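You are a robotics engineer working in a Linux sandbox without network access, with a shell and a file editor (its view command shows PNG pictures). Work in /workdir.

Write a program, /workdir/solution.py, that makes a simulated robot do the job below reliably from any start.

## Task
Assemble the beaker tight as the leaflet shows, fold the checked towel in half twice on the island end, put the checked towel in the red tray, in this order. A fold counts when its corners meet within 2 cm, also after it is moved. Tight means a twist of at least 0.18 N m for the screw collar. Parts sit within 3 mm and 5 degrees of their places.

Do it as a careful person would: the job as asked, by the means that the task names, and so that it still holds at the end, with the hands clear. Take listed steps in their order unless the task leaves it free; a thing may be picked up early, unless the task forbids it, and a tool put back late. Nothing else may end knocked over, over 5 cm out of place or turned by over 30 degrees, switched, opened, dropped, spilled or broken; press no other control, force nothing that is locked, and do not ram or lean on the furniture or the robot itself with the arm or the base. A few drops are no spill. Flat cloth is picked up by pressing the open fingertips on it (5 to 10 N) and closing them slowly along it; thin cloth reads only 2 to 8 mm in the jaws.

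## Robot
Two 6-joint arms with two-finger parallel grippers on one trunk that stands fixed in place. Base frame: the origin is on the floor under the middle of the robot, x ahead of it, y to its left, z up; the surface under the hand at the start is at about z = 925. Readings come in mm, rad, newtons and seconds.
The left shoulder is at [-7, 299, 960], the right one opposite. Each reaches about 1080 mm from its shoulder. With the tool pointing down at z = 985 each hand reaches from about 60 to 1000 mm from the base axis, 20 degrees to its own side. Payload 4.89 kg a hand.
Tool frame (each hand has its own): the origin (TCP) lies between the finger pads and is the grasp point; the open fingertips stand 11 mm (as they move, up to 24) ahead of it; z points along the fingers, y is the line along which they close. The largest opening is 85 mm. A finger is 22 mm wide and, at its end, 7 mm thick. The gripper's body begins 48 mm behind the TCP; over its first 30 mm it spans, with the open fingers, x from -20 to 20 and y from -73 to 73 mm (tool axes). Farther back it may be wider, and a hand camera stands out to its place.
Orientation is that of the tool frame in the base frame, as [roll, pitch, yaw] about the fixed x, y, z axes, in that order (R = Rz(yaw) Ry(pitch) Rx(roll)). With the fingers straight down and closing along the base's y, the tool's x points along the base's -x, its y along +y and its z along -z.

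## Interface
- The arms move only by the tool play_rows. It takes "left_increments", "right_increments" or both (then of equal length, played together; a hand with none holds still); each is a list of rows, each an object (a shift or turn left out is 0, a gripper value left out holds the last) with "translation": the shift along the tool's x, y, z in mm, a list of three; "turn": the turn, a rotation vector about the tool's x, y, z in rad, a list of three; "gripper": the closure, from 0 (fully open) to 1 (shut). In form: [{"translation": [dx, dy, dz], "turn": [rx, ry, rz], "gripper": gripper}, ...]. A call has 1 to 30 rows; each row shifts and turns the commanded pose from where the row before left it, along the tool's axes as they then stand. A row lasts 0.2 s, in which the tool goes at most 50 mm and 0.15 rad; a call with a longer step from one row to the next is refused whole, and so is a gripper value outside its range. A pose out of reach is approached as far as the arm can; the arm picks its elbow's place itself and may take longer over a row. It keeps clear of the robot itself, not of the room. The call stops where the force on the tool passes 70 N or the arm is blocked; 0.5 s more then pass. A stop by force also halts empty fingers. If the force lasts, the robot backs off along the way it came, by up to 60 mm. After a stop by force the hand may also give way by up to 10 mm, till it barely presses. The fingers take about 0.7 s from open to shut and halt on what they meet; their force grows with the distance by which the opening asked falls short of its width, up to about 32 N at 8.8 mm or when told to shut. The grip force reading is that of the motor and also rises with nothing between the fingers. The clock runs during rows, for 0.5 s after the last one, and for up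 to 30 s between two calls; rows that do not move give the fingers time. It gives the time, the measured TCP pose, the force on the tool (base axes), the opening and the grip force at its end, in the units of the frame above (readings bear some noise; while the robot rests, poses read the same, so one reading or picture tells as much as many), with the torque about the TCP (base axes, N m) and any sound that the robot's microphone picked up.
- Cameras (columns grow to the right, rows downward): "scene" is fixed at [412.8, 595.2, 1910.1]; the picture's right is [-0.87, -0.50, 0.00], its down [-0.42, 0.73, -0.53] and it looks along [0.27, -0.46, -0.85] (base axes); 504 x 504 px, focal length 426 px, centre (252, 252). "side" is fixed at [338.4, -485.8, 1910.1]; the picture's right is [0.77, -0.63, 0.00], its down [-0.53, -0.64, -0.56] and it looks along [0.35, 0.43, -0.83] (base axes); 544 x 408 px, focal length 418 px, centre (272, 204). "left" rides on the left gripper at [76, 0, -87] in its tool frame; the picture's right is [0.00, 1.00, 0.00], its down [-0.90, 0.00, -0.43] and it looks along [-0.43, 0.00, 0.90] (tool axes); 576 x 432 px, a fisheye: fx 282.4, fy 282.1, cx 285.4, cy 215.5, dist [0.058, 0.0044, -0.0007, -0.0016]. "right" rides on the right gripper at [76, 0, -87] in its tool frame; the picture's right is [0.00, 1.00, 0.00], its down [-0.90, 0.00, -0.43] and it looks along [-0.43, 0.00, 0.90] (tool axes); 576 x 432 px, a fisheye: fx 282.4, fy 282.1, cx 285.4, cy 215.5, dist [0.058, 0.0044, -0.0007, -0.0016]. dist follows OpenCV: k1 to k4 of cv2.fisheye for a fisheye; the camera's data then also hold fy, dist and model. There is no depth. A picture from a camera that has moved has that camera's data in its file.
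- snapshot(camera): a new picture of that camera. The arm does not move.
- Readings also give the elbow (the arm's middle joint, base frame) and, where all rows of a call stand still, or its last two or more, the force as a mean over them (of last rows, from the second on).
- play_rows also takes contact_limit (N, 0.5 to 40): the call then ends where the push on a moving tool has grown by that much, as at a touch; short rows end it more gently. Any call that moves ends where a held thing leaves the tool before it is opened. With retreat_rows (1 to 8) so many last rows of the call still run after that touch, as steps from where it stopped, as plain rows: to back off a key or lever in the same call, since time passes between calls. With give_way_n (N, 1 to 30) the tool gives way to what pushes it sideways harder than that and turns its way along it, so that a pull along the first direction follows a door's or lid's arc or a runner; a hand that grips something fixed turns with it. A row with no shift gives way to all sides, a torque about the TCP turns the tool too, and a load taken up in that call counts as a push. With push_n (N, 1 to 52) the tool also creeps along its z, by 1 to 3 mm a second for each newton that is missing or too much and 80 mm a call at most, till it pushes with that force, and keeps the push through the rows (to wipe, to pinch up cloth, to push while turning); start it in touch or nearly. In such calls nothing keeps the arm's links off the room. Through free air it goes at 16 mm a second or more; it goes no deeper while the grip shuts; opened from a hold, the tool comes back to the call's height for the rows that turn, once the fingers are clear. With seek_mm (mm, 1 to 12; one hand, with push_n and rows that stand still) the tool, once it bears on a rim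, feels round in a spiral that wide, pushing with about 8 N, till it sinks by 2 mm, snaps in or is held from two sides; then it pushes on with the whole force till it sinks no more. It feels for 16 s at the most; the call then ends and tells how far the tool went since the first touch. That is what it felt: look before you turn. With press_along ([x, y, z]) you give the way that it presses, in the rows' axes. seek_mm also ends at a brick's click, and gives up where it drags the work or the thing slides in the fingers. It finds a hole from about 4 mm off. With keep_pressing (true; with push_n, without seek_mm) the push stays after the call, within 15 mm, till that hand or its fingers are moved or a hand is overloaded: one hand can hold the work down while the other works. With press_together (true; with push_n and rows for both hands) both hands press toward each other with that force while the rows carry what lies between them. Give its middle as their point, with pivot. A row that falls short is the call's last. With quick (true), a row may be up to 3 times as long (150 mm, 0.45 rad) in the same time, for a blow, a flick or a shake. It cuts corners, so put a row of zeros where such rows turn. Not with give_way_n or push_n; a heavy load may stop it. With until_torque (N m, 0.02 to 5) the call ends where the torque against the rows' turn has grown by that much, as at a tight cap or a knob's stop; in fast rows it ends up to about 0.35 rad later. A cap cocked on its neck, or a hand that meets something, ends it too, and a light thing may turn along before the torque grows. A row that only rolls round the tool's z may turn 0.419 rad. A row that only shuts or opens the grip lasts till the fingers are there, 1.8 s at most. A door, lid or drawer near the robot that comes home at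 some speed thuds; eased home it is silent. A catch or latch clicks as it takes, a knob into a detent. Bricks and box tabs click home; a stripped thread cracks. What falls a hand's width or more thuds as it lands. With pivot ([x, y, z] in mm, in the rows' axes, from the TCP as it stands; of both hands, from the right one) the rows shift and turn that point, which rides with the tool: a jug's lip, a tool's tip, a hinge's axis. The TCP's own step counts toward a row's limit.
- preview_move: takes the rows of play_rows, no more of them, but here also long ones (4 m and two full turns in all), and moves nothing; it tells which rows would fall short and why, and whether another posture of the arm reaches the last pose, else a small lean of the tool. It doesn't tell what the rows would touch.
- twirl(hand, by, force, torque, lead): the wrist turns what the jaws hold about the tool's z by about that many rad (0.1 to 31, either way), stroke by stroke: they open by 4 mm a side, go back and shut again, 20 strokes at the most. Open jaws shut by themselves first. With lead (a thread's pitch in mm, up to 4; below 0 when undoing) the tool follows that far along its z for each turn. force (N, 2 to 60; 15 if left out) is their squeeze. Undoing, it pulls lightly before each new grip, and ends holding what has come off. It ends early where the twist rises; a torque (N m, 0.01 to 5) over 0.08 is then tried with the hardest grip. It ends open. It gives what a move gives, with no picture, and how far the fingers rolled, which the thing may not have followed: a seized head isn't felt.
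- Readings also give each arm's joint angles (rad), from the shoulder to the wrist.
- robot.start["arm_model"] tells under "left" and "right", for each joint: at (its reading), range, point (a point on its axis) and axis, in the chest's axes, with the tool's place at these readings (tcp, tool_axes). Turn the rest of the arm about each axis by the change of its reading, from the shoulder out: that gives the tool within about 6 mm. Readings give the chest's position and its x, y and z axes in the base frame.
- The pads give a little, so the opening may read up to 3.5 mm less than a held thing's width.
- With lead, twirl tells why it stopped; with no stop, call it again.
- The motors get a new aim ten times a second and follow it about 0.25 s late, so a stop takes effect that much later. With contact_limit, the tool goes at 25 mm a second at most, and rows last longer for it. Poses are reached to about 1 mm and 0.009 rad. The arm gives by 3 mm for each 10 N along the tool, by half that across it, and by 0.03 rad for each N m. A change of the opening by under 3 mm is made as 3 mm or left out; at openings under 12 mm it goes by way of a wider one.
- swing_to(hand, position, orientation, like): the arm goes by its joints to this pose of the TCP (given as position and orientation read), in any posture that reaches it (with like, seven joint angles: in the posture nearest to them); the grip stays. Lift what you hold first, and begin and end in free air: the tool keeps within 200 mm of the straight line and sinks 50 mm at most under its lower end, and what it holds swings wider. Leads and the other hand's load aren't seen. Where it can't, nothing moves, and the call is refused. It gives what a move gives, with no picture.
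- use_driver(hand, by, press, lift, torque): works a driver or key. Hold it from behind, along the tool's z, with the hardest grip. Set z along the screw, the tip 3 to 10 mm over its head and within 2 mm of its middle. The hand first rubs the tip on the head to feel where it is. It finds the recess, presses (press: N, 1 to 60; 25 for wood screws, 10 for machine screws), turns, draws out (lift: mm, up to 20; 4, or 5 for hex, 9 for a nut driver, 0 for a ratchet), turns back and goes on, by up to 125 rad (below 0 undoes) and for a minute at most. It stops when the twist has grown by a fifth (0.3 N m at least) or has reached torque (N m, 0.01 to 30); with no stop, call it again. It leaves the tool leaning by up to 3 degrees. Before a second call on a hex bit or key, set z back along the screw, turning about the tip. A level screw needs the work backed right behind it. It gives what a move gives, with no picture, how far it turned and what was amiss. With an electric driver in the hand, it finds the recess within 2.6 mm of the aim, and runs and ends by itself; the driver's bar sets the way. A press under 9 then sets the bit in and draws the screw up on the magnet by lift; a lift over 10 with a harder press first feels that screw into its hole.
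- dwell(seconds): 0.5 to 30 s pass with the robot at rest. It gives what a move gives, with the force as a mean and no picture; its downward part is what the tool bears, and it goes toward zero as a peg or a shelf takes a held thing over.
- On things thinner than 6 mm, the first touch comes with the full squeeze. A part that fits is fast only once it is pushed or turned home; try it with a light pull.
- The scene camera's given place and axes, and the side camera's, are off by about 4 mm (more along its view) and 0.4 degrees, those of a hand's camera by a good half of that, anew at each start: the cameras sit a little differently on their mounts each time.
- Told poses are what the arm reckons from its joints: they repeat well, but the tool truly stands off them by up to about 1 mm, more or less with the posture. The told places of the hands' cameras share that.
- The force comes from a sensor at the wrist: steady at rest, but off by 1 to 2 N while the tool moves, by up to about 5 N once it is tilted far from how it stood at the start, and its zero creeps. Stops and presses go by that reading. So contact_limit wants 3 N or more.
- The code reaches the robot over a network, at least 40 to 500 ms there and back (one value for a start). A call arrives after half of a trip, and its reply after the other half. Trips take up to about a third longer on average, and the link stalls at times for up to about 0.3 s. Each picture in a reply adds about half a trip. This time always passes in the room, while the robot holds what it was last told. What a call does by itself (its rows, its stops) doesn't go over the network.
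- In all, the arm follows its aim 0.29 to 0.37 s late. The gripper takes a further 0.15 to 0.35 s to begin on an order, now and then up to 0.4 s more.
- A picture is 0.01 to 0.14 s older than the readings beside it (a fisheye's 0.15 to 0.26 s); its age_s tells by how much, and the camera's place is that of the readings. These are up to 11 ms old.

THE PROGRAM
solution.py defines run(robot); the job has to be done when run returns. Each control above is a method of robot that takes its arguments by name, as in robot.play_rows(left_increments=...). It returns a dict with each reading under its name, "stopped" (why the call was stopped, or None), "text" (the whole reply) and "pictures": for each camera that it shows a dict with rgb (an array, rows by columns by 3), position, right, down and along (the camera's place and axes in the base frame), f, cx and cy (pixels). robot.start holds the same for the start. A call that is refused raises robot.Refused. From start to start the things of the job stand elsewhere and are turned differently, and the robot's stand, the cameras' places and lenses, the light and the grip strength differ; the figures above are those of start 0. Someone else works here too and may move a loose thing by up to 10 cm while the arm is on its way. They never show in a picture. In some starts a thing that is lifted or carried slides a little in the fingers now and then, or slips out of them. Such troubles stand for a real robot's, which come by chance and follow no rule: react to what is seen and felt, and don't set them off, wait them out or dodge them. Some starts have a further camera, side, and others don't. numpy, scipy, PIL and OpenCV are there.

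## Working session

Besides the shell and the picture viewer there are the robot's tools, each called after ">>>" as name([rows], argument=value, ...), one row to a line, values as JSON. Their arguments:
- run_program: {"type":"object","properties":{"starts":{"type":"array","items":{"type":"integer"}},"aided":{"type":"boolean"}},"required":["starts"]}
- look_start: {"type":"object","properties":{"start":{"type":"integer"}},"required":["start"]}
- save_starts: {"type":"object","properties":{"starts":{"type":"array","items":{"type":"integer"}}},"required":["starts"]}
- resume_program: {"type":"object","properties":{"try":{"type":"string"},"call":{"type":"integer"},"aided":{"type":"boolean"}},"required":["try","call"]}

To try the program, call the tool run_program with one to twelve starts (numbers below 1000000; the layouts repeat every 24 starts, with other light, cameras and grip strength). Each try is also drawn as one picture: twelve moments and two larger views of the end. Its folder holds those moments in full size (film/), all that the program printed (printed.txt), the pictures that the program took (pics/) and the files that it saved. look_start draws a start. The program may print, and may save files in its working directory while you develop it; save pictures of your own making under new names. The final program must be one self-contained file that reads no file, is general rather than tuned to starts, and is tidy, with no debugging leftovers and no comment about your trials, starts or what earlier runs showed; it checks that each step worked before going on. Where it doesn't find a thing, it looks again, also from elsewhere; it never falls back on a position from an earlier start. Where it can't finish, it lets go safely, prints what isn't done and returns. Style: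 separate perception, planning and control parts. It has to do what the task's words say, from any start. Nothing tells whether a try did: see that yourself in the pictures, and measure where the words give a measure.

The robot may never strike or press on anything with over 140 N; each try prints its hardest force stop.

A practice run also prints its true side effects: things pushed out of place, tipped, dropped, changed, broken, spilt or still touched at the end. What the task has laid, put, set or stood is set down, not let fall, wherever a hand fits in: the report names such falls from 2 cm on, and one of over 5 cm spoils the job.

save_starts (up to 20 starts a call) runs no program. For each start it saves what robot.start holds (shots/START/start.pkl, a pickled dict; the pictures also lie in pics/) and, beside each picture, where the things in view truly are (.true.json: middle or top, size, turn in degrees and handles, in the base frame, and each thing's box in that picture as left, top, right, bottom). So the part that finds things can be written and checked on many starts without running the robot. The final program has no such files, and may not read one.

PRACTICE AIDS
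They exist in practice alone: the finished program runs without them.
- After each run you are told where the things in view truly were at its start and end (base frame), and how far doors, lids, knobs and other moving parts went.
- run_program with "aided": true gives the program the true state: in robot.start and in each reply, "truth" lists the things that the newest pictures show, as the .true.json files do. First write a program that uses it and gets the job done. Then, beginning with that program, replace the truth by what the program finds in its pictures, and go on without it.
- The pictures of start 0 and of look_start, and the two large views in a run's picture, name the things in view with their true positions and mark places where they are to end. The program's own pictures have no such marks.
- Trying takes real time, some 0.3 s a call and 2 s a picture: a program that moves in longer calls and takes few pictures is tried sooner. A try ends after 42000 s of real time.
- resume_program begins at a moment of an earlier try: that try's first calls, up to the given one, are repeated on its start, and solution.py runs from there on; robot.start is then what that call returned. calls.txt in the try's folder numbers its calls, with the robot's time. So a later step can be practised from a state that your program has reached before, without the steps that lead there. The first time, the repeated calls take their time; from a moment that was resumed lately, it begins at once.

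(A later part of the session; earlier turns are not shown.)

```bash
cd /workdir && ls && wc -l dev/src/*.py dev/debug.py && cat dev/src/a_head.py dev/src/d0_hand.py
```

```text
build.sh
dev
montage.py
pics
runs
shots
solution.py
start0
tl.sh
v
   84 dev/src/a_head.py
   85 dev/src/b0_shapes.py
  205 dev/src/b1_view.py
  117 dev/src/b2_parts.py
  125 dev/src/b3_flat.py
   51 dev/src/c0_arm.py
  172 dev/src/c1_grips.py
  121 dev/src/d0_hand.py
  251 dev/src/d1_beaker.py
   17 dev/src/e_job.py
   68 dev/debug.py
 1296 total
"""Assemble the beaker, fold the checked towel in half twice and lay it in the red tray.

Lengths are in mm, angles in rad and forces in N; places are in the base frame unless said otherwise.
The parts of the file: shapes, perception, planning, control, and the job itself.
"""
from dataclasses import dataclass, field

import cv2
import numpy as np
from scipy import ndimage
from scipy.spatial.transform import Rotation

X, Y, Z = np.eye(3)
TABLE = 925.0


class Trouble(Exception):
    """A step that did not work."""


def unit(v):
    v = np.asarray(v, float)
    return v / (np.linalg.norm(v, axis=-1, keepdims=True) + 1e-12)


def norm(v):
    return np.linalg.norm(v, axis=-1)


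def turned(rotvec):
    return cv2.Rodrigues(np.asarray(rotvec, float))[0]


def rotvec(R):
    return Rotation.from_matrix(R).as_rotvec()


def angle_between(a, b):
    return float(np.arccos(np.clip(unit(a) @ unit(b), -1, 1)))


def turn_onto(a, b):
    """The smallest rotation that takes the direction a to the direction b."""
    axis = np.cross(a, b)
    return turned(unit(axis if norm(axis) > 1e-9 else np.cross(a, [0.6, 0.8, 0])) * angle_between(a, b))


def heading(angle):
    return np.array([np.cos(angle), np.sin(angle), 0.0])


def at_height(point, z):
    return np.array([point[0], point[1], z], float)


@dataclass
class Pose:
    p: np.ndarray
    R: np.ndarray = field(default_factory=lambda: np.eye(3))

    def __call__(self, points):
        return np.asarray(points, float) @ self.R.T + self.p

    def __matmul__(self, other):
        return Pose(self(other.p), self.R @ other.R)

    def inverse(self):
        return Pose(-self.R.T @ self.p, self.R.T)

    def shifted(self, by):
        return Pose(self.p + by, self.R)

    def toward(self, other, share):
        return Pose(self.p + share * (other.p - self.p), self.R @ turned(share * rotvec(self.R.T @ other.R)))

    @property
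    def axis(self):
        return self.R[:, 2]


def pointing_down(yaw=0.0, pitch=0.0):
    """Tool axes with the camera behind the fingers as seen along yaw, and the fingers pitched forward."""
    return turned(yaw * Z) @ turned(-pitch * Y) @ np.diag([-1.0, 1.0, -1.0])


# ======================================================================================================
# Control
# ======================================================================================================

STILL = {}


def closure(opening):
    return float(np.clip(1 - opening / WIDEST, 0, 1))


def rows_along(poses):
    return [{'translation': (a.R.T @ (b.p - a.p)).tolist(), 'turn': rotvec(a.R.T @ b.R).tolist()}
            for a, b in zip(poses, poses[1:])]


class Rig:
    """The robot: both hands, and its latest readings."""

    def __init__(self, robot):
        self.robot, self.reading, self.sounds = robot, robot.start, ''
        self.left, self.right = Hand(self, 'left'), Hand(self, 'right')

    def play(self, rows, **options):
        """Play rows, given by hand. Tells whether they ran to their end."""
        self.sounds = ''
        for first in range(0, max(map(len, rows.values())), 30):
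            chunks = {hand.side + '_increments': some[first:first + 30] for hand, some in rows.items()}
            self.reading = self.robot.play_rows(**chunks, **options)
            self.sounds += ' '.join(line for line in self.reading['text'].splitlines() if line.startswith('heard'))
            if self.reading['stopped']:
                return False
        return True

    def follow(self, ways, step=45.0, **options):
        """Take hands through equally long lists of poses, in straight lines and in time with each other."""
        paths = {hand: [hand.pose] for hand in ways}
        for goals in zip(*ways.values()):
            legs = [(path[-1], goal) for path, goal in zip(paths.values(), goals)]
            count = max(max(norm(b.p - a.p) / step, norm(rotvec(a.R.T @ b.R)) / 0.12) for a, b in legs) // 1 + 1
            for path, (a, b) in zip(paths.values(), legs):
                path += [a.toward(b, share) for share in np.arange(1, count + 1) / count]
        return self.play({hand: rows_along(path) + [STILL] for hand, path in paths.items()}, **options)

    def set_openings(self, hands, opening):
        self.play({hand: [{'gripper': closure(opening)}] for hand in hands})


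class Hand:
    """One arm with its gripper and its camera."""

    def __init__(self, rig, side):
        self.rig, self.side, self.arm = rig, side, ArmModel(rig.reading, side)
        self.mount = self.cast = None

    def read(self, name):
        return np.array(self.rig.reading[f'{self.side}_{name}'], float)

    @property
    def pose(self):
        return Pose(self.read('position'), Rotation.from_euler('xyz', self.read('orientation')).as_matrix())

    @property
    def opening(self):
        return float(self.read('grip_width'))

    @property
    def joints(self):
        return self.read('joint angles')[self.arm.used]

    def play(self, rows, **options):
        return self.rig.play({self: rows}, **options)

    def move(self, *poses, step=45.0, **options):
        return self.rig.follow({self: poses}, step, **options)

    def rise(self, distance):
        return self.move(self.pose.shifted(distance * Z), step=20)

    def trim(self, goal):
        """Take up what a move has left over."""
        for _ in range(3):
            if norm(goal.p - self.pose.p) > 0.3 or norm(rotvec(goal.R.T @ self.pose.R)) > 0.004:
                self.move(goal)

    def travel(self, goal, height=0.0, step=45.0):
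        """Go to a pose by way of a height, turning the way that the joints allow."""
        start, ends = self.pose, (self.joints, self.arm.solve(goal, 0.05))
        if ends[1] is None:
            raise Trouble('a pose is out of reach')
        first, last = (at_height(pose.p, max(pose.p[2], height)) for pose in (start, goal))
        while last[2] > goal.p[2] and self.arm.solve(Pose(last, goal.R), 0.05) is None:
            last = last + 15 * unit(at_height(self.arm.points[0] - last, 0))
        turning = np.abs(ends[1] - ends[0])[[0, -1]].sum() + angle_between(start.axis, goal.axis)
        shares = np.linspace(0, 1, int(max(norm(last - first) / step, turning / 0.13)) + 2)
        turns = [Rotation.from_matrix(self.arm.forward(ends[0] + s * (ends[1] - ends[0]))[0].R) for s in shares]
        across = [Pose(first + s * (last - first), R.as_matrix()) for s, R in zip(shares[1:-1], turns[1:-1])]
        if not self.move(Pose(first, start.R), *across, Pose(last, goal.R), goal, step=step):
            raise Trouble('a move was stopped: ' + self.rig.reading['stopped'])

    def set_opening(self, opening):
        self.rig.set_openings([self], opening)

    def look(self):
        self.play([STILL])
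        picture = self.rig.robot.snapshot(camera=self.side)['pictures'][self.side]
        return View(picture, self.pose, self.opening, self.mount, self.cast)

    def calibrate(self, goal):
        """Learn the camera's mounting and colours, over the bare island."""
        self.set_opening(WIDEST)
        for back in (0, 40, 80):
            self.travel(goal.shifted(-back * X), self.pose.p[2])
            view = self.look()
            mount, support = calibrate(view)
            if support > 0.6:
                self.mount, self.cast = mount, view.cast
                return
        raise Trouble(f'the {self.side} camera does not show its fingers')
```

```bash
cd /workdir && cat dev/src/d1_beaker.py dev/src/e_job.py dev/debug.py build.sh
```

```text
SEATS = {RING: -12.0, SPOUT: 32.0, COLLAR: 9.0, COVER: 46.0}
THREAD_RISE = 4.5
SURE = 0.42


class Assembler:
    """Puts the beaker together with one hand."""

    def __init__(self, hand, scene):
        self.hand, self.scene = hand, scene
        self.fitted = []
        self.load = None

    # ---------------------------------------------------------------- looking

    def go(self, goal, step=45.0):
        start = self.hand.pose
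        body = np.vstack(gripper_pieces(self.hand.opening) + ([self.load[1](self.load[0].points)] if self.load else []))
        hang = max(-(body @ pose.R[2]).min() for pose in (start, start.toward(goal, 0.5), goal))
        self.hand.travel(goal, cruising_height(start.p, goal.p, hang, self.scene.obstacles()), step)

    def views_of(self, target, distance, yaws):
        views = []
        for yaw in yaws:
            self.go(looking_at(target, yaw, distance, self.hand.mount, self.hand.arm))
            views.append(self.hand.look())
        return views

    def floors(self, shape):
        return [TABLE, BOARD_TOP] + [BOARD_TOP + 13] * (shape is RING)

    def survey(self):
        """Find the board, what stands around it and, as far as they show, the parts."""
        for middle in ([760, -330], [700, -450], [700, -150]):
            views = self.views_of(at_height(middle, TABLE), 400, (0.9, -0.9, 0))
            self.scene.board = find_board(views)
            if self.scene.board:
                break
        else:
            raise Trouble('the board with the parts is not to be seen')
        self.scene.clutter = find_clutter(views)
        for shape in (RING, CUP, COLLAR, POST, SPOUT, COVER):
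            finder = Finder(shape, views, self.scene.others(shape))
            pose, support = finder.search(self.scene.board.centre, 200, self.floors(shape))
            if support > SURE:
                self.scene.poses[shape] = pose

    def close_views(self, shape, pose):
        """Two near views of a shape, from the side on which less stands in the way."""
        middle = pose(shape.middle)
        offsets = self.scene.obstacles(shape) - middle
        in_way = lambda yaw: np.sum(norm(offsets - np.outer(offsets[:, 2], Z - 0.5 * heading(yaw))) < 45)
        yaws = min([(0.9, -0.9), (1.7, 0), (0, -1.7)], key=lambda pair: sum(map(in_way, pair)))
        return self.views_of(middle, 230 + 0.4 * shape.height, yaws)

    def locate(self, shape):
        """A loose shape's pose from near by. Where it isn't any more, look round for it."""
        scene, hint = self.scene, self.scene.poses.pop(shape, None)
        last = scene.board.centre if hint is None else hint.p
        around = [last, scene.board.centre] + [last + 220 * heading(a) for a in np.radians([180, 120, 240, 60, 300])]
        for place in around:
            for _ in range(2 * (hint is not None)):
                views = self.close_views(shape, hint)
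                finder = Finder(shape, views, scene.others())
                pose, support = finder.follow(hint)
                if support < SURE + 0.15:
                    pose, support = max((pose, support), finder.search(hint.p, 110, self.floors(shape)),
                                        key=lambda fit: fit[1])
                if support < SURE:
                    break
                if norm(pose.p - hint.p) < 40:
                    scene.poses[shape] = pose
                    return views
                hint = pose
            place = np.array([np.clip(place[0], 430, 850), np.clip(place[1], -650, 100), TABLE])
            finder = Finder(shape, self.views_of(place, 380, (0.9, 0, -0.9)), scene.others())
            pose, support = finder.search(place, 230, self.floors(shape))
            hint = pose if support > SURE - 0.1 else None
        raise Trouble(f'the {shape.name} is not to be found')

    def check_load(self):
        """Measure how the held part sits in the fingers."""
        shape, held, width = self.load
        if abs(self.hand.opening - width) > 4:
            raise Trouble(f'the {shape.name} has left the fingers')
        view = self.hand.look()
        finder = Finder(shape, [view])
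        flat = held.R.T @ Y
        guess = view.tool @ held
        pose, support = finder.refine_held(guess, view.tool)
        if support > SURE:
            self.load = shape, view.tool.inverse() @ pose, width
        return view, support

    # ---------------------------------------------------------------- taking and putting down

    def take(self, shape, grips):
        """Close the fingers on a located shape. Tells whether it is held."""
        hand, scene = self.hand, self.scene
        views, pose = self.sighting, scene.poses[shape]
        grip = choose_grip(shape, pose, grips, scene, hand.arm)
        hand.set_opening(grip.opening)
        tool = pose @ grip.tool
        brink = (tool.inverse()(pose(shape.points))[:, 2].min() if shape.round else 0) - tip_ahead(grip.opening)
        self.go(backed_off(tool, 60))
        hand.move(backed_off(tool, 8 - brink), step=20)
        last = hand.look()
        pose, _ = Finder(shape, views + [last], scene.others(shape)).settled(pose)
        if Finder(shape, [last], scene.others(shape)).support(pose) < 0.2:
            hand.move(backed_off(tool, 70), step=20)
            return False
        if shape.round:
            pose = Pose(pose.p, turn_onto(scene.poses[shape].axis, pose.axis) @ scene.poses[shape].R)
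        tool = pose @ grip.tool
        hand.trim(backed_off(tool, 8 - brink))
        if hand.move(tool, step=5, contact_limit=6) or norm(hand.pose.p - tool.p) < 2.5:
            hand.set_opening(grip.width - 3 if shape is COVER else 0)
            if abs(hand.opening - grip.width) < 3.5:
                slack = pose.inverse() @ hand.pose if shape.round else grip.held
                self.load = shape, slack.inverse(), hand.opening
                del scene.poses[shape]
                return True
            hand.set_opening(grip.opening)
        hand.move(backed_off(tool, 70), step=20)
        return False

    def lower_onto(self, target, beyond):
        """Lower the held part from just above to a pose, and on till it touches. Gives how far above it stops."""
        goal = target @ self.load[1].inverse()
        self.hand.move(goal.shifted(-beyond * Z), step=2.5, contact_limit=4)
        return (self.hand.pose.p - goal.p)[2]

    def release(self):
        shape, held, width = self.load
        self.scene.poses[shape] = self.hand.pose @ held
        self.hand.set_opening(width + 16)
        self.load = None
        self.hand.move(backed_off(self.hand.pose, 55), step=15)

    def put_down(self, target):
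        self.go((target @ self.load[1].inverse()).shifted(20 * Z), 25)
        self.check_load()
        self.hand.trim((target @ self.load[1].inverse()).shifted(10 * Z))
        self.lower_onto(target, 15)
        self.release()

    def fetch(self, shape):
        """Find a part and lift it, held so that it can be fitted."""
        hand, scene = self.hand, self.scene
        for _ in range(6):
            self.sighting = self.locate(shape)
            pose = scene.poses[shape]
            if choose_grip(shape, pose, grips_for(shape), scene, hand.arm):
                if self.take(shape, grips_for(shape)):
                    hand.rise(18)
                    self.check_load()
                    return
            elif shape is RING and choose_grip(shape, pose, list(band_grips()), scene, hand.arm):
                if self.take(shape, list(band_grips())):
                    spot = scene.free_spot(scene.board.corners[3] - 100 * X, 110)
                    self.put_down(handier_pose(pose, self.load[1], spot, scene, hand.arm))
        raise Trouble(f'the {shape.name} cannot be taken')

    # ---------------------------------------------------------------- the steps

    def stand_cup_aside(self):
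        """Stand the cup on the bare island, where the hand has room and the towel will pass it by."""
        spot = self.scene.free_spot(self.scene.board.corners[0] - 110 * X - 10 * Y, 110, CUP)
        self.fetch(CUP)
        self.put_down(self.reachable(CUP, spot + CUP.height * Z))

    def reachable(self, shape, place):
        held = self.load[1]
        for R in upright_turns(shape, held, self.hand.pose):
            tool = Pose(place, R) @ held.inverse()
            if self.hand.arm.reaches(tool, tool.shifted(90 * Z)):
                return Pose(place, R)
        raise Trouble(f'the place of the {shape.name} is out of reach')

    def fit(self, shape):
        hand, scene = self.hand, self.scene
        self.fetch(shape)
        rest = SEATS[shape] + THREAD_RISE * (shape is COLLAR) + 1.0 * (shape is COVER)
        entry = {RING: 22, SPOUT: 9, COLLAR: 10, COVER: 8}[shape]
        seat = self.reachable(shape, scene.poses[CUP].p + rest * Z)
        tool = seat @ self.load[1].inverse()
        self.go(tool.shifted((entry + 55) * Z + 90 * tool.R[:, 1]), 25)
        aside, _ = self.check_load()
        hidden = lambda view: scene.others(CUP) + [(shape, view.tool @ self.load[1])]
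        scene.poses[CUP], support = Finder(CUP, [aside], hidden(aside)).refine(scene.poses[CUP], [3, 3, 0.2], 1e-4)
        seat = Pose(scene.poses[CUP].p + rest * Z, seat.R)
        self.go((seat @ self.load[1].inverse()).shifted((entry + 8) * Z), 25)
        above, _ = self.check_load()
        cup2 = Finder(CUP, [above], hidden(above)).refine(scene.poses[CUP], [3, 3, 0.2], 1e-4)
        DEBUG('cup', support, cup2[1], cup2[0].p - scene.poses[CUP].p)
        hand.trim((seat @ self.load[1].inverse()).shifted((entry + 3) * Z))
        DEBUG('hover', self)
        high = self.lower_onto(seat, 3)
        DEBUG('seated', shape.name, high)
        if high > 2.5:
            hand.play([STILL] * 6, push_n=10, press_along=list(hand.pose.R.T @ -Z))
            DEBUG('pushed', (hand.pose @ self.load[1]).p - seat.p)
        self.release()
        self.fitted.append(shape)

    def tighten(self):
        hand = self.hand
        cup = self.scene.poses[CUP]
        top = cup.p + (SEATS[COLLAR] + THREAD_RISE) * Z
        for stroke in range(4):
            bearing = np.arctan2(*(top - hand.arm.points[0])[1::-1])
            tool = Pose(top + (tip_ahead(58) - 16.5) * Z, pointing_down(bearing + 2.2))
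            hand.set_opening(76)
            hand.travel(tool.shifted(25 * Z), hand.pose.p[2])
            hand.trim(tool)
            hand.set_opening(0)
            free = hand.read('moment')[2]
            hand.play([STILL] * 4, push_n=22)
            start = hand.pose.p[2]
            done = not hand.play([{'turn': [0, 0, 0.16]}] * 30, push_n=22, until_torque=0.13)
            DEBUG('stroke', start, hand.pose.p, hand.joints[-1], hand.read('moment'), self.hand.rig.reading['stopped'])
            if done:
                hand.play([STILL] * 5, push_n=36)
                for _ in range(6):
                    hand.play([{'turn': [0, 0, 0.025]}] * 3, push_n=36)
                    DEBUG('twist', hand.read('moment')[2] - free, hand.pose.p)
                    if hand.read('moment')[2] - free > 0.27:
                        break
            top = at_height(hand.pose.p, top[2] - (start - hand.pose.p[2]))
            hand.set_opening(76)
            hand.rise(35)
            if done:
                return

    def press_cover(self):
        hand = self.hand
        top = self.scene.poses[CUP].p + SEATS[COVER] * Z
        hand.set_opening(10)
        tool = Pose(top + tip_ahead(10) * Z, pointing_down())
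        self.go(tool.shifted(15 * Z))
        hand.trim(tool.shifted(10 * Z))
        hand.move(tool.shifted(-3 * Z), step=2.5, contact_limit=4)
        DEBUG('cover touch', hand.pose.p - tool.p)
        for force in (15, 30, 42, 52):
            hand.play([STILL] * 8, push_n=force)
            DEBUG('press', force, hand.pose.p - tool.p, hand.rig.sounds)
            if 'snap' in hand.rig.sounds:
                break
        hand.rise(60)


# ======================================================================================================
# The job
# ======================================================================================================

def run(robot):
    rig, scene = Rig(robot), Scene()
    rig.left.calibrate(Pose(np.array([430.0, 330, 1230]), pointing_down(0, 0.15)))
    rig.right.calibrate(Pose(np.array([470.0, -330, 1230]), pointing_down(0, 0.15)))
    beaker = Assembler(rig.right, scene)
    beaker.survey()
    beaker.stand_cup_aside()
    for shape in (RING, SPOUT, COLLAR):
        beaker.fit(shape)
    beaker.tighten()
    beaker.fit(COVER)
    beaker.press_cover()


# ---- development hooks (not part of the final program)
import pickle, time, traceback, functools
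np.set_printoptions(precision=1, suppress=True, linewidth=200)
_LOG = open('log.txt', 'w'); _T = {}; _STATE = {'n': 0, 'rig': None}
_NAMES = {'cup': 'beaker cup', 'handle ring': 'handle ring', 'spout': 'spout', 'screw collar': 'screw collar', 'cover': 'spout cover'}
def _fmt(a):
    if isinstance(a, (float, np.floating)): return f'{a:.2f}'
    if isinstance(a, Pose): return f'{a.p} tilt {np.degrees(angle_between(a.axis, Z)):.0f}'
    if isinstance(a, Shape): return a.name
    if isinstance(a, Cloth): return f'{a.corners[:, :2].round().astype(int).tolist()} size {a.size} fill {a.fill:.2f} stray {a.stray:.0f} whole {a.whole}'
    if isinstance(a, (tuple, list)): return '(' + ', '.join(_fmt(x) for x in a[:6]) + ')'
    if isinstance(a, (View, Grip, Hand)): return type(a).__name__
    return str(a)[:160]
def DEBUG(*a):
    rig = _STATE['rig']
    print(f"{_STATE['n']:4} {rig.reading['time'] if rig else 0:6.1f}", *[_fmt(x) for x in a if not isinstance(x, Assembler)], file=_LOG, flush=True)
def _err(shape, pose):
    t = _T.get(_NAMES.get(shape.name))
    if not t or pose is None: return ''
    return f"err {pose([0, 0, -27 if shape is RING else -shape.height / 2]) - t['centre']} truetilt {t['tilt']}"
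class _Spy:
    def __init__(s, robot): s.robot, s.start, s.Refused = robot, robot.start, robot.Refused
    def __getattr__(s, name):
        def call(**k):
            r = getattr(s.robot, name)(**k); _STATE['n'] += 1
            if name == 'snapshot':
                for t in r.get('truth') or []: _T[t['name']] = t
            else:
                heard = [l for l in r['text'].splitlines() if l.startswith('heard')]
                stop = r['stopped'] if r['stopped'] and 'as much as was asked' not in r['stopped'] else ''
                if heard or stop: DEBUG('  !!', stop[:110], *heard)
            return r
        return call
def _wrap(cls, name, after=None):
    f = getattr(cls, name, None)
    if f is None: return
    @functools.wraps(f)
    def g(s, *a, **k):
        try: r = f(s, *a, **k)
        except Trouble as e: DEBUG('TROUBLE in', name, e); raise
        if after: after(s, r, *a, **k)
        else: DEBUG(name, *a, '->', r)
        return r
    setattr(cls, name, g)
_init = Rig.__init__
def _rig_init(s, robot): _init(s, robot); _STATE['rig'] = s
Rig.__init__ = _rig_init
_VIEWS = []
def _looked(s, v):
    v.n = _STATE['n']
    _VIEWS.append(dict(n=v.n, side=s.side, tool=(v.tool.p, v.tool.R), opening=s.opening, mount=None if s.mount is None else (s.mount.p, s.mount.R), cast=s.cast, truth=dict(_T)))
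_wrap(Hand, 'look', _looked)
_wrap(Finder, 'search', lambda s, r, *a, **k: DEBUG('  search', s.shape, *r, _err(s.shape, r[0])))
_wrap(Finder, 'follow', lambda s, r, *a, **k: DEBUG('  follow', s.shape, *r, _err(s.shape, r[0])))
_wrap(Finder, 'support', lambda s, r, p: DEBUG('  support', s.shape, r, _err(s.shape, p)))
_wrap(Finder, 'refine_held', lambda s, r, p, tool, *a, **k: DEBUG('  held', s.shape, r[1], 'moved', tool.R.T @ (r[0](s.shape.middle) - p(s.shape.middle)), np.degrees(tool.R.T @ rotvec(r[0].R @ p.R.T)), _err(s.shape, r[0])))
_wrap(Assembler, 'take', lambda s, r, shape, *a, **k: DEBUG('take', shape, r, 'opening', s.hand.opening, 'lean', np.degrees(angle_between(s.hand.pose.axis, -Z))))
_wrap(Assembler, 'lower_onto', lambda s, r, *a, **k: DEBUG('  lowered', r, 'F', s.hand.read('ft_force')))
exec(_EXTRA) if '_EXTRA' in globals() else None
_run = run
def run(robot):
    t0 = time.time()
    try: _run(_Spy(robot))
    except Exception: DEBUG('CRASH'); traceback.print_exc(file=_LOG); print(traceback.format_exc().splitlines()[-1])
    DEBUG('end; real s', time.time() - t0)
    pickle.dump(_VIEWS, open('views.pkl', 'wb'))
#!/bin/sh
# build.sh [final|extra.py]
cd /workdir
if [ "$1" = final ]; then cat dev/src/[a-e]*.py > solution.py; else cat dev/src/[a-e]*.py $1 dev/debug.py > solution.py; fi
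python -m py_compile solution.py && rm -rf __pycache__
```

```bash
cd /workdir && cat dev/src/b0_shapes.py dev/src/b1_view.py dev/src/b2_parts.py
```

```text
# ======================================================================================================
# Shapes: the gripper and the things of the job, each as a list of convex pieces
# ======================================================================================================

WIDEST = 85.2
PAD_HALF_WIDTH = 11.0
PAD_THICKNESS = 7.0


def tip_ahead(opening):
    """How far the fingertips stand ahead of the TCP."""
    return float(np.interp(opening, [15, 36, 58, 72, 85], [24, 23, 20, 16.5, 10.5]))


def box(xs, ys, zs):
    return np.array([[x, y, z] for x in xs for y in ys for z in zs], float)


def gripper_pieces(opening):
    """The fingers, their links and the palm, in the tool frame."""
    gap, tip = opening / 2, tip_ahead(opening)
    pieces = [box([-30, 30], [-42, 42], [-60, -78])]
    for side in (-1, 1):
        root = box([-14, 14], side * np.array([gap - 1, gap + 16]), [tip - 39])
        pieces += [box([-PAD_HALF_WIDTH, PAD_HALF_WIDTH], side * np.array([gap, gap + PAD_THICKNESS]), [tip - 38, tip]),
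                   box([-8, 8], side * np.array([gap, gap + 13]), [tip - 38, tip - 7]),
                   np.vstack([root, box([-20, 20], side * np.array([0.8 * gap, 0.4 * gap + 50]), [-46]),
                              box([-20, 20], side * np.array([10, 73]), [-68])])]
    return pieces


def circle(radius, z, count=32):
    turn = np.linspace(0, 2 * np.pi, count, endpoint=False)
    return np.c_[radius * np.cos(turn), radius * np.sin(turn), np.full(count, z)]


def lathe(*profile):
    return [np.vstack([circle(*a), circle(*b)]) for a, b in zip(profile, profile[1:]) if a[1] != b[1]]


def rod(path, radius):
    """A round rod along a path that lies in the x-z plane."""
    path, section = np.array(path, float), circle(radius, 0, 12)
    across = np.cross(unit(np.gradient(path, axis=0)), Y)
    rims = [point + section[:, :1] * side + section[:, 1:2] * Y for point, side in zip(path, across)]
    return [np.vstack(pair) for pair in zip(rims, rims[1:])]


def band(inner, outer, top, bottom):
    corners = np.stack([circle(r, z) for r in (inner, outer) for z in (top, bottom)], axis=1)
    return [np.vstack([corners[k - 1], corners[k]]) for k in range(len(corners))]


def handle_path(side):
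    bend = [(43 + 14 * np.sin(a), -18.5 + 14 * np.cos(a)) for a in np.linspace(0, np.pi / 2, 4)]
    return [(side * r, 0, z) for r, z in [(29, -4.5), (39, -4.5), *bend, (56.7, -25), (56.4, -49)]]


@dataclass(eq=False)
class Shape:
    """A rigid thing. Its origin is the middle of its top, its z axis points up when it stands."""
    name: str
    tint: str
    pieces: list
    tilts: tuple = (0,)
    round: bool = True
    hole: float = 0.0

    def __post_init__(self):
        self.points = np.unique(np.vstack(self.pieces).round(3), axis=0)
        self.height = -self.points[:, 2].min()
        self.middle = np.array([0, 0, -self.height / 2])


CUP = Shape('cup', 'teal', lathe((22.7, 0), (23.2, -20.5), (27, -20.5), (27.9, -23), (27.7, -50), (27.2, -78),
                                 (26.6, -104), (25.8, -107)))
RING = Shape('handle ring', 'yellow', band(24.3, 30, 0, -8.5) + rod(handle_path(-1), 4.5) + rod(handle_path(1), 4.5),
             tilts=(0, 55), round=False)
SPOUT = Shape('spout', 'white', lathe((5.5, 0), (7.1, -2), (7.25, -17), (12, -22), (14.5, -29.5), (22.5, -29.5),
                                      (22.5, -32), (19.3, -32), (18.2, -40)), tilts=(0, 33))
COLLAR = Shape('screw collar', 'teal', lathe((26.1, 0), (26.4, -7), (28.8, -7), (28.8, -21.5)), tilts=(0, 19), hole=15.2)
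COVER = Shape('cover', 'clear', lathe((19, 0), (24.3, -3), (27.3, -8), (27.9, -14), (28, -44)), tilts=(0, 19))
POST = Shape('post', 'white', lathe((24, 0), (26, -2), (25.8, -53)))


# ======================================================================================================
# Perception
# ======================================================================================================


def ramp(values, low, high):
    return np.clip((values - low) / (high - low), 0, 1)


def sample(image, uv):
    """The image's values at pixel places of any array shape."""
    flat = np.asarray(uv, np.float32).reshape(-1, 2)
    padded = np.vstack([flat, np.zeros((-len(flat) % 512, 2), np.float32)]).reshape(-1, 512, 2)
    values = cv2.remap(image, padded, None, cv2.INTER_LINEAR, borderMode=cv2.BORDER_REPLICATE)
    return values.reshape((-1,) + image.shape[2:])[:len(flat)].reshape(uv.shape[:-1] + image.shape[2:])


class View:
    """A picture of a hand camera. Colours are taken relative to that of the island's top."""

    def __init__(self, picture, tool, opening, mount=None, cast=None):
        u, _, vt = np.linalg.svd(np.array([picture['right'], picture['down'], picture['along']], float).T)
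        self.tool = tool
        self.camera = Pose(np.array(picture['position'], float), u @ vt) if mount is None else tool @ mount
        self.focal = np.array([picture['f'], picture['fy']])
        self.centre = np.array([picture['cx'], picture['cy']])
        self.bend = np.r_[np.array(picture['dist'])[::-1], 1]
        self.rgb = cv2.GaussianBlur(np.asarray(picture['rgb'], np.float32), (0, 0), 0.7) + 4
        self.size = self.rgb.shape[:2]
        rows, columns = np.indices(self.size)
        margin = np.minimum.reduce([rows, columns, self.size[0] - 1 - rows, self.size[1] - 1 - columns]) < 4
        fingers = cv2.dilate(self.mask([self.tool(piece) for piece in gripper_pieces(opening)]), np.ones((7, 7)))
        self.free = (fingers == 0) & ~margin & (np.hypot(columns - self.centre[0], rows - self.centre[1]) < 300)
        self.cast = self.top_colour() if cast is None else cast
        logs = np.log(self.rgb / self.cast)
        self.red, self.blue = logs[..., 0] - logs[..., 1], logs[..., 2] - logs[..., 1]
        plain = self.free & (np.hypot(self.red, self.blue) < 0.05) & (np.abs(logs[..., 1]) < 0.5)
        self.light = logs[..., 1] - (np.median(logs[..., 1][plain]) if plain.sum() > 2000 else 0)
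        r, g, b = np.moveaxis(self.rgb / self.cast, 2, 0)
        self.colour = np.dstack([0.5 * g, 1.5 * (r - g), 1.5 * (b - g)]).astype(np.float32)
        self._tints = {}

    def top_colour(self):
        """The commonest dull colour near the middle of the picture."""
        middle = np.s_[20:240, 120:-120]
        pixels = self.rgb[middle][self.free[middle]]
        chroma = np.log(pixels[:, [0, 2]] / pixels[:, [1]])
        dull = (norm(chroma - [0.05, -0.05]) < 0.2) & (pixels.max(axis=1) < 250) & (pixels[:, 1] > 70)
        near = norm(chroma - np.median(chroma[dull], axis=0)) < 0.05
        return np.median(pixels[dull & near], axis=0)

    def project(self, points):
        local = (points - self.camera.p) @ self.camera.R
        off = np.hypot(local[..., 0], local[..., 1]) + 1e-9
        angle = np.minimum(np.arctan2(off, local[..., 2]), 1.5)
        return self.centre + self.focal * local[..., :2] * (angle * np.polyval(self.bend, angle ** 2) / off)[..., None]

    def mask(self, pieces):
        image = np.zeros(self.size, np.uint8)
        for piece in pieces:
            cv2.fillConvexPoly(image, cv2.convexHull(np.int32(np.round(16 * self.project(piece)))), 1, shift=4)
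        return image

    def tint(self, name):
        """A map that rises by 1 or more from the background to a thing of that colour."""
        if name not in self._tints:
            self._tints[name] = np.float32(TINTS[name](self.red, self.blue, self.light))
        return self._tints[name]

    def sees(self, hidden=()):
        """1 where the picture shows the room; 0 at the fingers and at the given (shape, pose) pairs."""
        covered = self.mask([pose(piece) for shape, pose in hidden for piece in shape.pieces])
        return np.float32(self.free & (cv2.dilate(covered, np.ones((5, 5))) == 0))


TINTS = {
    'teal': lambda red, blue, light: 2 * ramp(blue - red, 0.2, 0.8) * ramp(blue, -0.15, -0.05),
    'yellow': lambda red, blue, light: 2 * ramp(-blue - 1.5 * np.abs(red - 0.05), 0.2, 0.7),
    'white': lambda red, blue, light: -np.hypot(np.hypot(red, blue) / 0.08, np.minimum(light - 0.35, 0) / 0.12),
    'clear': lambda red, blue, light: -np.hypot(np.hypot(red + 0.06, blue - 0.07) / 0.025, (light - 0.15) / 0.12),
    'light': lambda red, blue, light: light / 0.25,
}


@dataclass
class Outline:
    """Points on a thing's edge as a view shows it, with the picture's direction out of the thing."""
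    points: np.ndarray
    uv: np.ndarray
    outward: np.ndarray

    def only(self, keep):
        return Outline(self.points[keep], self.uv[keep], self.outward[keep])


def marked_edges(view, points, along, outward):
    uv = view.project(points)
    normal = unit(view.project(points + along) - uv) @ [[0, 1], [-1, 0]]
    flip = np.sign(np.sum(normal * (view.project(points + outward) - uv), axis=1))
    return Outline(points, uv, normal * flip[:, None])


def outline(view, shape, pose, spacing=3.0):
    """The silhouette of a shape, with a point about every so many pixels."""
    hulls, points, normals = [], [], []
    for piece in shape.pieces:
        corners = pose(piece)
        uv = view.project(corners)
        order = cv2.convexHull(np.float32(uv), returnPoints=False)[:, 0]
        corners, uv = corners[order], uv[order]
        hulls.append(uv)
        sides = np.roll(uv, -1, axis=0) - uv
        run = np.r_[0, np.cumsum(norm(sides))]
        stops = np.arange((0.618 * len(hulls)) % 1 * spacing, run[-1], spacing)
        k = np.searchsorted(run, stops, side='right') - 1
        share = ((stops - run[k]) / norm(sides[k]))[:, None]
        points.append(corners[k] + share * (np.roll(corners, -1, axis=0)[k] - corners[k]))
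        normals.append(unit(sides[k]) @ [[0, -1], [1, 0]])
    points, normals = np.vstack(points), np.vstack(normals)
    edge = Outline(points, view.project(points), normals)
    origin = np.vstack(hulls).min(axis=0) - 3
    canvas = np.zeros(np.int32(3 * (np.vstack(hulls).max(axis=0) - origin + 3))[::-1], np.uint8)
    for hull in hulls:
        cv2.fillConvexPoly(canvas, np.int32(np.round(48 * (hull - origin))), 1, shift=4)
    outside = [sample(canvas, 3 * (edge.uv + gap * normals - origin)) == 0 for gap in (0.7, 2.0)]
    return edge.only(outside[0] & outside[1])


def hole_rim(view, shape, pose):
    rim = circle(shape.hole, 0, 24)
    facing = pose.axis @ unit(view.camera.p - pose.p) > 0.3
    edge = marked_edges(view, pose(rim), unit(np.cross(Z, rim)) @ pose.R.T, -unit(rim) @ pose.R.T)
    return edge.only(np.full(len(rim), facing))


def edge_offsets(view, tint, seen, edge, reach):
    """For each outline point: how far out the picture's edge lies (pixels), how sure that is, and if it can be seen."""
    steps = np.arange(-int(4 * reach) - 5, int(4 * reach) + 6) / 2
    lines = edge.uv[:, None] + steps[:, None] * edge.outward[:, None]
    colour, tints, clear = sample(view.colour, lines), sample(tint, lines), sample(seen, lines)
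    slope = norm(colour[:, 2:] - colour[:, :-2])[:, 1:-1]
    fall = np.tanh(np.maximum(tints[:, :-6] - tints[:, 6:], 0)) * (clear[:, 3:-3] > 0.5)
    before, here, after = slope[:, :-2], slope[:, 1:-1], slope[:, 2:]
    merit = fall * ((here > before) & (here >= after)) * here ** 0.4 * np.exp(-0.5 * (steps[3:-3] / reach) ** 2)
    pick = np.arange(len(merit)), merit.argmax(axis=1)
    bulge = before[pick] - 2 * here[pick] + after[pick] - 1e-9
    offset = steps[3:-3][pick[1]] + np.clip(0.25 * (before[pick] - after[pick]) / bulge, -0.5, 0.5)
    return offset, fall[pick] * (merit[pick] > 0), clear[:, len(steps) // 2] > 0.5


def align(edges_of, pose, spread, reaches, pivot=None):
    """Move a pose till the edges that edges_of(pose) lists lie on those of the pictures.

    edges_of gives (view, tint, seen, outline) tuples. spread holds the doubt about the given pose: three shifts
    and three turns along its own axes. Returns the pose and the share of its edges that the pictures confirm.
    """
    start, change, support = pose, np.zeros(6), 0.0
    pivot = np.zeros(3) if pivot is None else pivot
    for reach in reaches:
        normal, pull, found, count = np.diag(1 / np.square(spread)), -change / np.square(spread), 0.0, 0.0
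        for view, tint, seen, edge in edges_of(pose):
            if len(edge.uv) == 0:
                continue
            offset, sure, visible = edge_offsets(view, tint, seen, edge, reach)
            shift = np.stack([np.sum((view.project(edge.points + d) - edge.uv) * edge.outward, axis=1)
                              for d in start.R.T], axis=1)
            slopes = np.c_[shift, np.cross((edge.points - pose(pivot)) @ start.R, shift)]
            weight = sure * visible / (1 + (offset / (0.6 * reach)) ** 2) ** 2 / (0.7 * reach) ** 2
            normal = normal + slopes.T @ (slopes * weight[:, None])
            pull = pull + slopes.T @ (weight * offset)
            found += np.sum(sure * visible * np.exp(-0.5 * (offset / 0.9) ** 2))
            count += visible.sum() + 0.1 * (~visible).sum()
        change = change + np.linalg.solve(normal, pull)
        R = turned(change[3:])
        pose, support = start @ Pose(change[:3] + pivot - R @ pivot, R), found / (count + 5)
    return pose, support


def calibrate(view):
    """The hand camera's pose in the tool frame, from where it shows the open finger pads."""
    gap, run = WIDEST / 2, np.linspace(-24, 4, 15)
    marks = []
    for side in (-1, 1):
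        marks += [((-10.6, side * gap, z), Z, X) for z in run]
        marks += [((x, side * gap, 10.3), X, -Z) for x in np.linspace(-6, 6, 9)]
        marks += [((11.4, side * (gap + 1.2), z), Z, -side * Y) for z in run]
        marks += [((11.4, side * (gap + 6.5), z), Z, side * Y) for z in run[:10]]
        marks += [((11.4, side * (gap + y), -26.8), Y, -Z) for y in np.linspace(2.5, 5.5, 5)]
    points, along, darker = (np.array(column, float) for column in zip(*marks))
    tint, everywhere = view.tint('light'), np.ones(view.size, np.float32)

    def edges_of(tool):
        return [(view, tint, everywhere, marked_edges(view, tool(points), along @ tool.R.T, darker @ tool.R.T))]

    def contrast(shift):
        edge = edges_of(view.tool.shifted(view.camera.R @ shift))[0][3]
        return np.tanh(sample(tint, edge.uv - 2 * edge.outward) - sample(tint, edge.uv + 2 * edge.outward)).mean()

    shifts = box(np.arange(-6, 6.1, 1.5), np.arange(-6, 6.1, 1.5), np.arange(-15, 15.1, 3))
    tool = view.tool.shifted(view.camera.R @ max(shifts, key=contrast))
    lens = (view.tool.inverse() @ view.camera).p
    tool, support = align(edges_of, tool, [3, 3, 3, 0.003, 0.003, 0.003], (3, 2, 1.5, 1, 1, 1), lens)
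    return tool.inverse() @ view.camera, support


def edges_in(view, shape, pose, spacing=3.0):
    edge = outline(view, shape, pose, spacing)
    if not shape.hole:
        return edge
    rim = hole_rim(view, shape, pose)
    return Outline(*(np.vstack(pair) for pair in zip(vars(edge).values(), vars(rim).values())))


def grid(centre, radius, step):
    run = np.arange(-(radius // step), radius // step + 1) * step
    return box(run, run, [0]) + centre


def peaks(scores, places, count, apart):
    """The indices of the best places, no two of them close together."""
    scores, best = scores.copy(), []
    while len(best) < count and scores.max() > 0:
        best.append(scores.argmax())
        scores[norm(places - places[best[-1]]) < apart] = 0
    return best


class Finder:
    """Finds the pose of one shape in a set of views; what the other known things cover is left out."""

    def __init__(self, shape, views, others=()):
        self.shape = shape
        self.sights = [(view, view.tint(shape.tint), view.sees(others)) for view in views]

    def scan(self, R, places):
        """For each place of the shape's origin: how much more like the shape it looks just inside than outside."""
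        middle = places.mean(axis=0)
        total, seen_share = np.zeros(len(places)), np.zeros(len(places))
        for view, tint, seen in self.sights:
            ahead = (middle - view.camera.p) @ view.camera.R
            if ahead[2] < 0.3 * norm(ahead):
                continue
            scale = view.focal[0] / norm(ahead)
            edge = outline(view, self.shape, Pose(middle, R), (5 if self.shape.round else 8) * scale)
            uv = view.project(np.float32(edge.points) + np.float32(places - middle)[:, None])
            gap = np.float32(2.5 * scale * edge.outward)
            visible = sample(seen, uv)
            total += np.mean(visible * np.tanh(sample(tint, uv - gap) - sample(tint, uv + gap)), axis=1)
            seen_share += visible.mean(axis=1)
        return total / (seen_share + 0.2 * len(self.sights))

    def refine(self, pose, shift=6.0, turn=0.25, reaches=(4, 3, 2, 1.5, 1, 1)):
        spread = np.r_[np.broadcast_to(shift, 3), np.broadcast_to(turn, 3)]
        return align(lambda at: [(*sight, edges_in(sight[0], self.shape, at)) for sight in self.sights],
                     pose, spread, reaches, self.shape.middle)

    def settled(self, pose):
        """Refine a pose; a round thing that stands nearly upright is taken to stand upright."""
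        pose, support = self.refine(pose)
        if self.shape.round and angle_between(pose.axis, Z) < 0.13:
            upright = Pose(pose(self.shape.middle) - self.shape.middle)
            return self.refine(upright, 3.0, 1e-4, (2, 1, 1))
        return pose, support

    def postures(self):
        for tilt in np.radians(self.shape.tilts):
            if self.shape.round:
                count = 1 if abs(np.sin(tilt)) < 0.01 else 8 if tilt < 1 else 16
                turns = np.linspace(0, 2 * np.pi, count, endpoint=False)
            else:
                turns = np.arange(0, np.pi if abs(np.sin(tilt)) < 0.01 else 2 * np.pi, np.pi / 14)
            yield from (turned(turn * Z) @ turned(tilt * X) for turn in turns)

    def likely_places(self, centre, radius, floors):
        """A few places on the island where the shape's middle may be."""
        if self.shape.tint in ('teal', 'yellow'):
            places = np.vstack([grid(at_height(centre, z), radius + 40, 5) for z in floors[0] + np.arange(10, 90, 15)])
            looks = [(sample(cv2.GaussianBlur(tint * seen, (0, 0), 2), uv), sample(seen, uv))
                     for view, tint, seen in self.sights for uv in [view.project(places)]]
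            hits, visible = np.moveaxis(np.array(looks), 1, 0)
            agreed = np.where(visible > 0.5, hits, 2).min(axis=0) * (visible.sum(axis=0) > min(1.5, len(hits) - 0.5))
            side = int(np.sqrt(len(places) / 6))
            scores = ndimage.gaussian_filter(agreed.reshape(6, side, side).max(axis=0), 2 if self.shape.round else 5)
            places = places[:side * side]
            return places[peaks(scores.ravel() - 0.25 * scores.max() - 0.01, places, 3, 45)]
        tiles = grid(at_height(centre, self.shape.height), radius + 55, 114)
        places = [grid(tile + floor * Z, 56, 3.5) for tile in tiles for floor in floors]
        scores, places = np.concatenate([self.scan(np.eye(3), tile) for tile in places]), np.vstack(places)
        return places[peaks(scores, places, 5, 25)]

    def search(self, centre, radius, floors):
        """The best pose within about that radius, for a shape that rests at one of the given heights."""
        guesses = []
        for spot in self.likely_places(centre, radius, floors):
            for R in self.postures():
                lift = -(self.shape.points @ R[2]).min() * Z - at_height(R @ self.shape.middle, 0)
                around = (12, 3) if self.shape.round else (28, 4)
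                places = np.vstack([grid(at_height(spot, floor) + lift, *around) for floor in floors])
                scores = self.scan(R, places)
                guesses.append((scores.max(), Pose(places[scores.argmax()], R)))
        guesses.sort(key=lambda guess: -guess[0])
        fits = [self.settled(pose) for _, pose in guesses[:4]]
        return max(fits, key=lambda fit: fit[1], default=(None, 0.0))

    def follow(self, pose):
        """The pose of a shape that should still be about where it was."""
        places = grid(pose.p, 8, 2)
        return self.settled(Pose(places[self.scan(pose.R, places).argmax()], pose.R))

    def support(self, pose):
        return self.refine(pose, 1e-3, 1e-5, (1.5,))[1]

    def refine_held(self, pose, tool):
        """Refine the pose of a thing between the pads: it can only slide and turn in their plane."""
        centre = Pose(pose(self.shape.middle), tool.R)
        offset = centre.inverse() @ pose
        turn = 0.02 if self.shape.round else 0.05
        centre, support = align(lambda at: [(*sight, edges_in(sight[0], self.shape, at @ offset)) for sight in self.sights],
                                centre, [2, 1, 2, turn, 0.06, turn], (5, 3, 2, 1.5, 1, 1))
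        return centre @ offset, support
```

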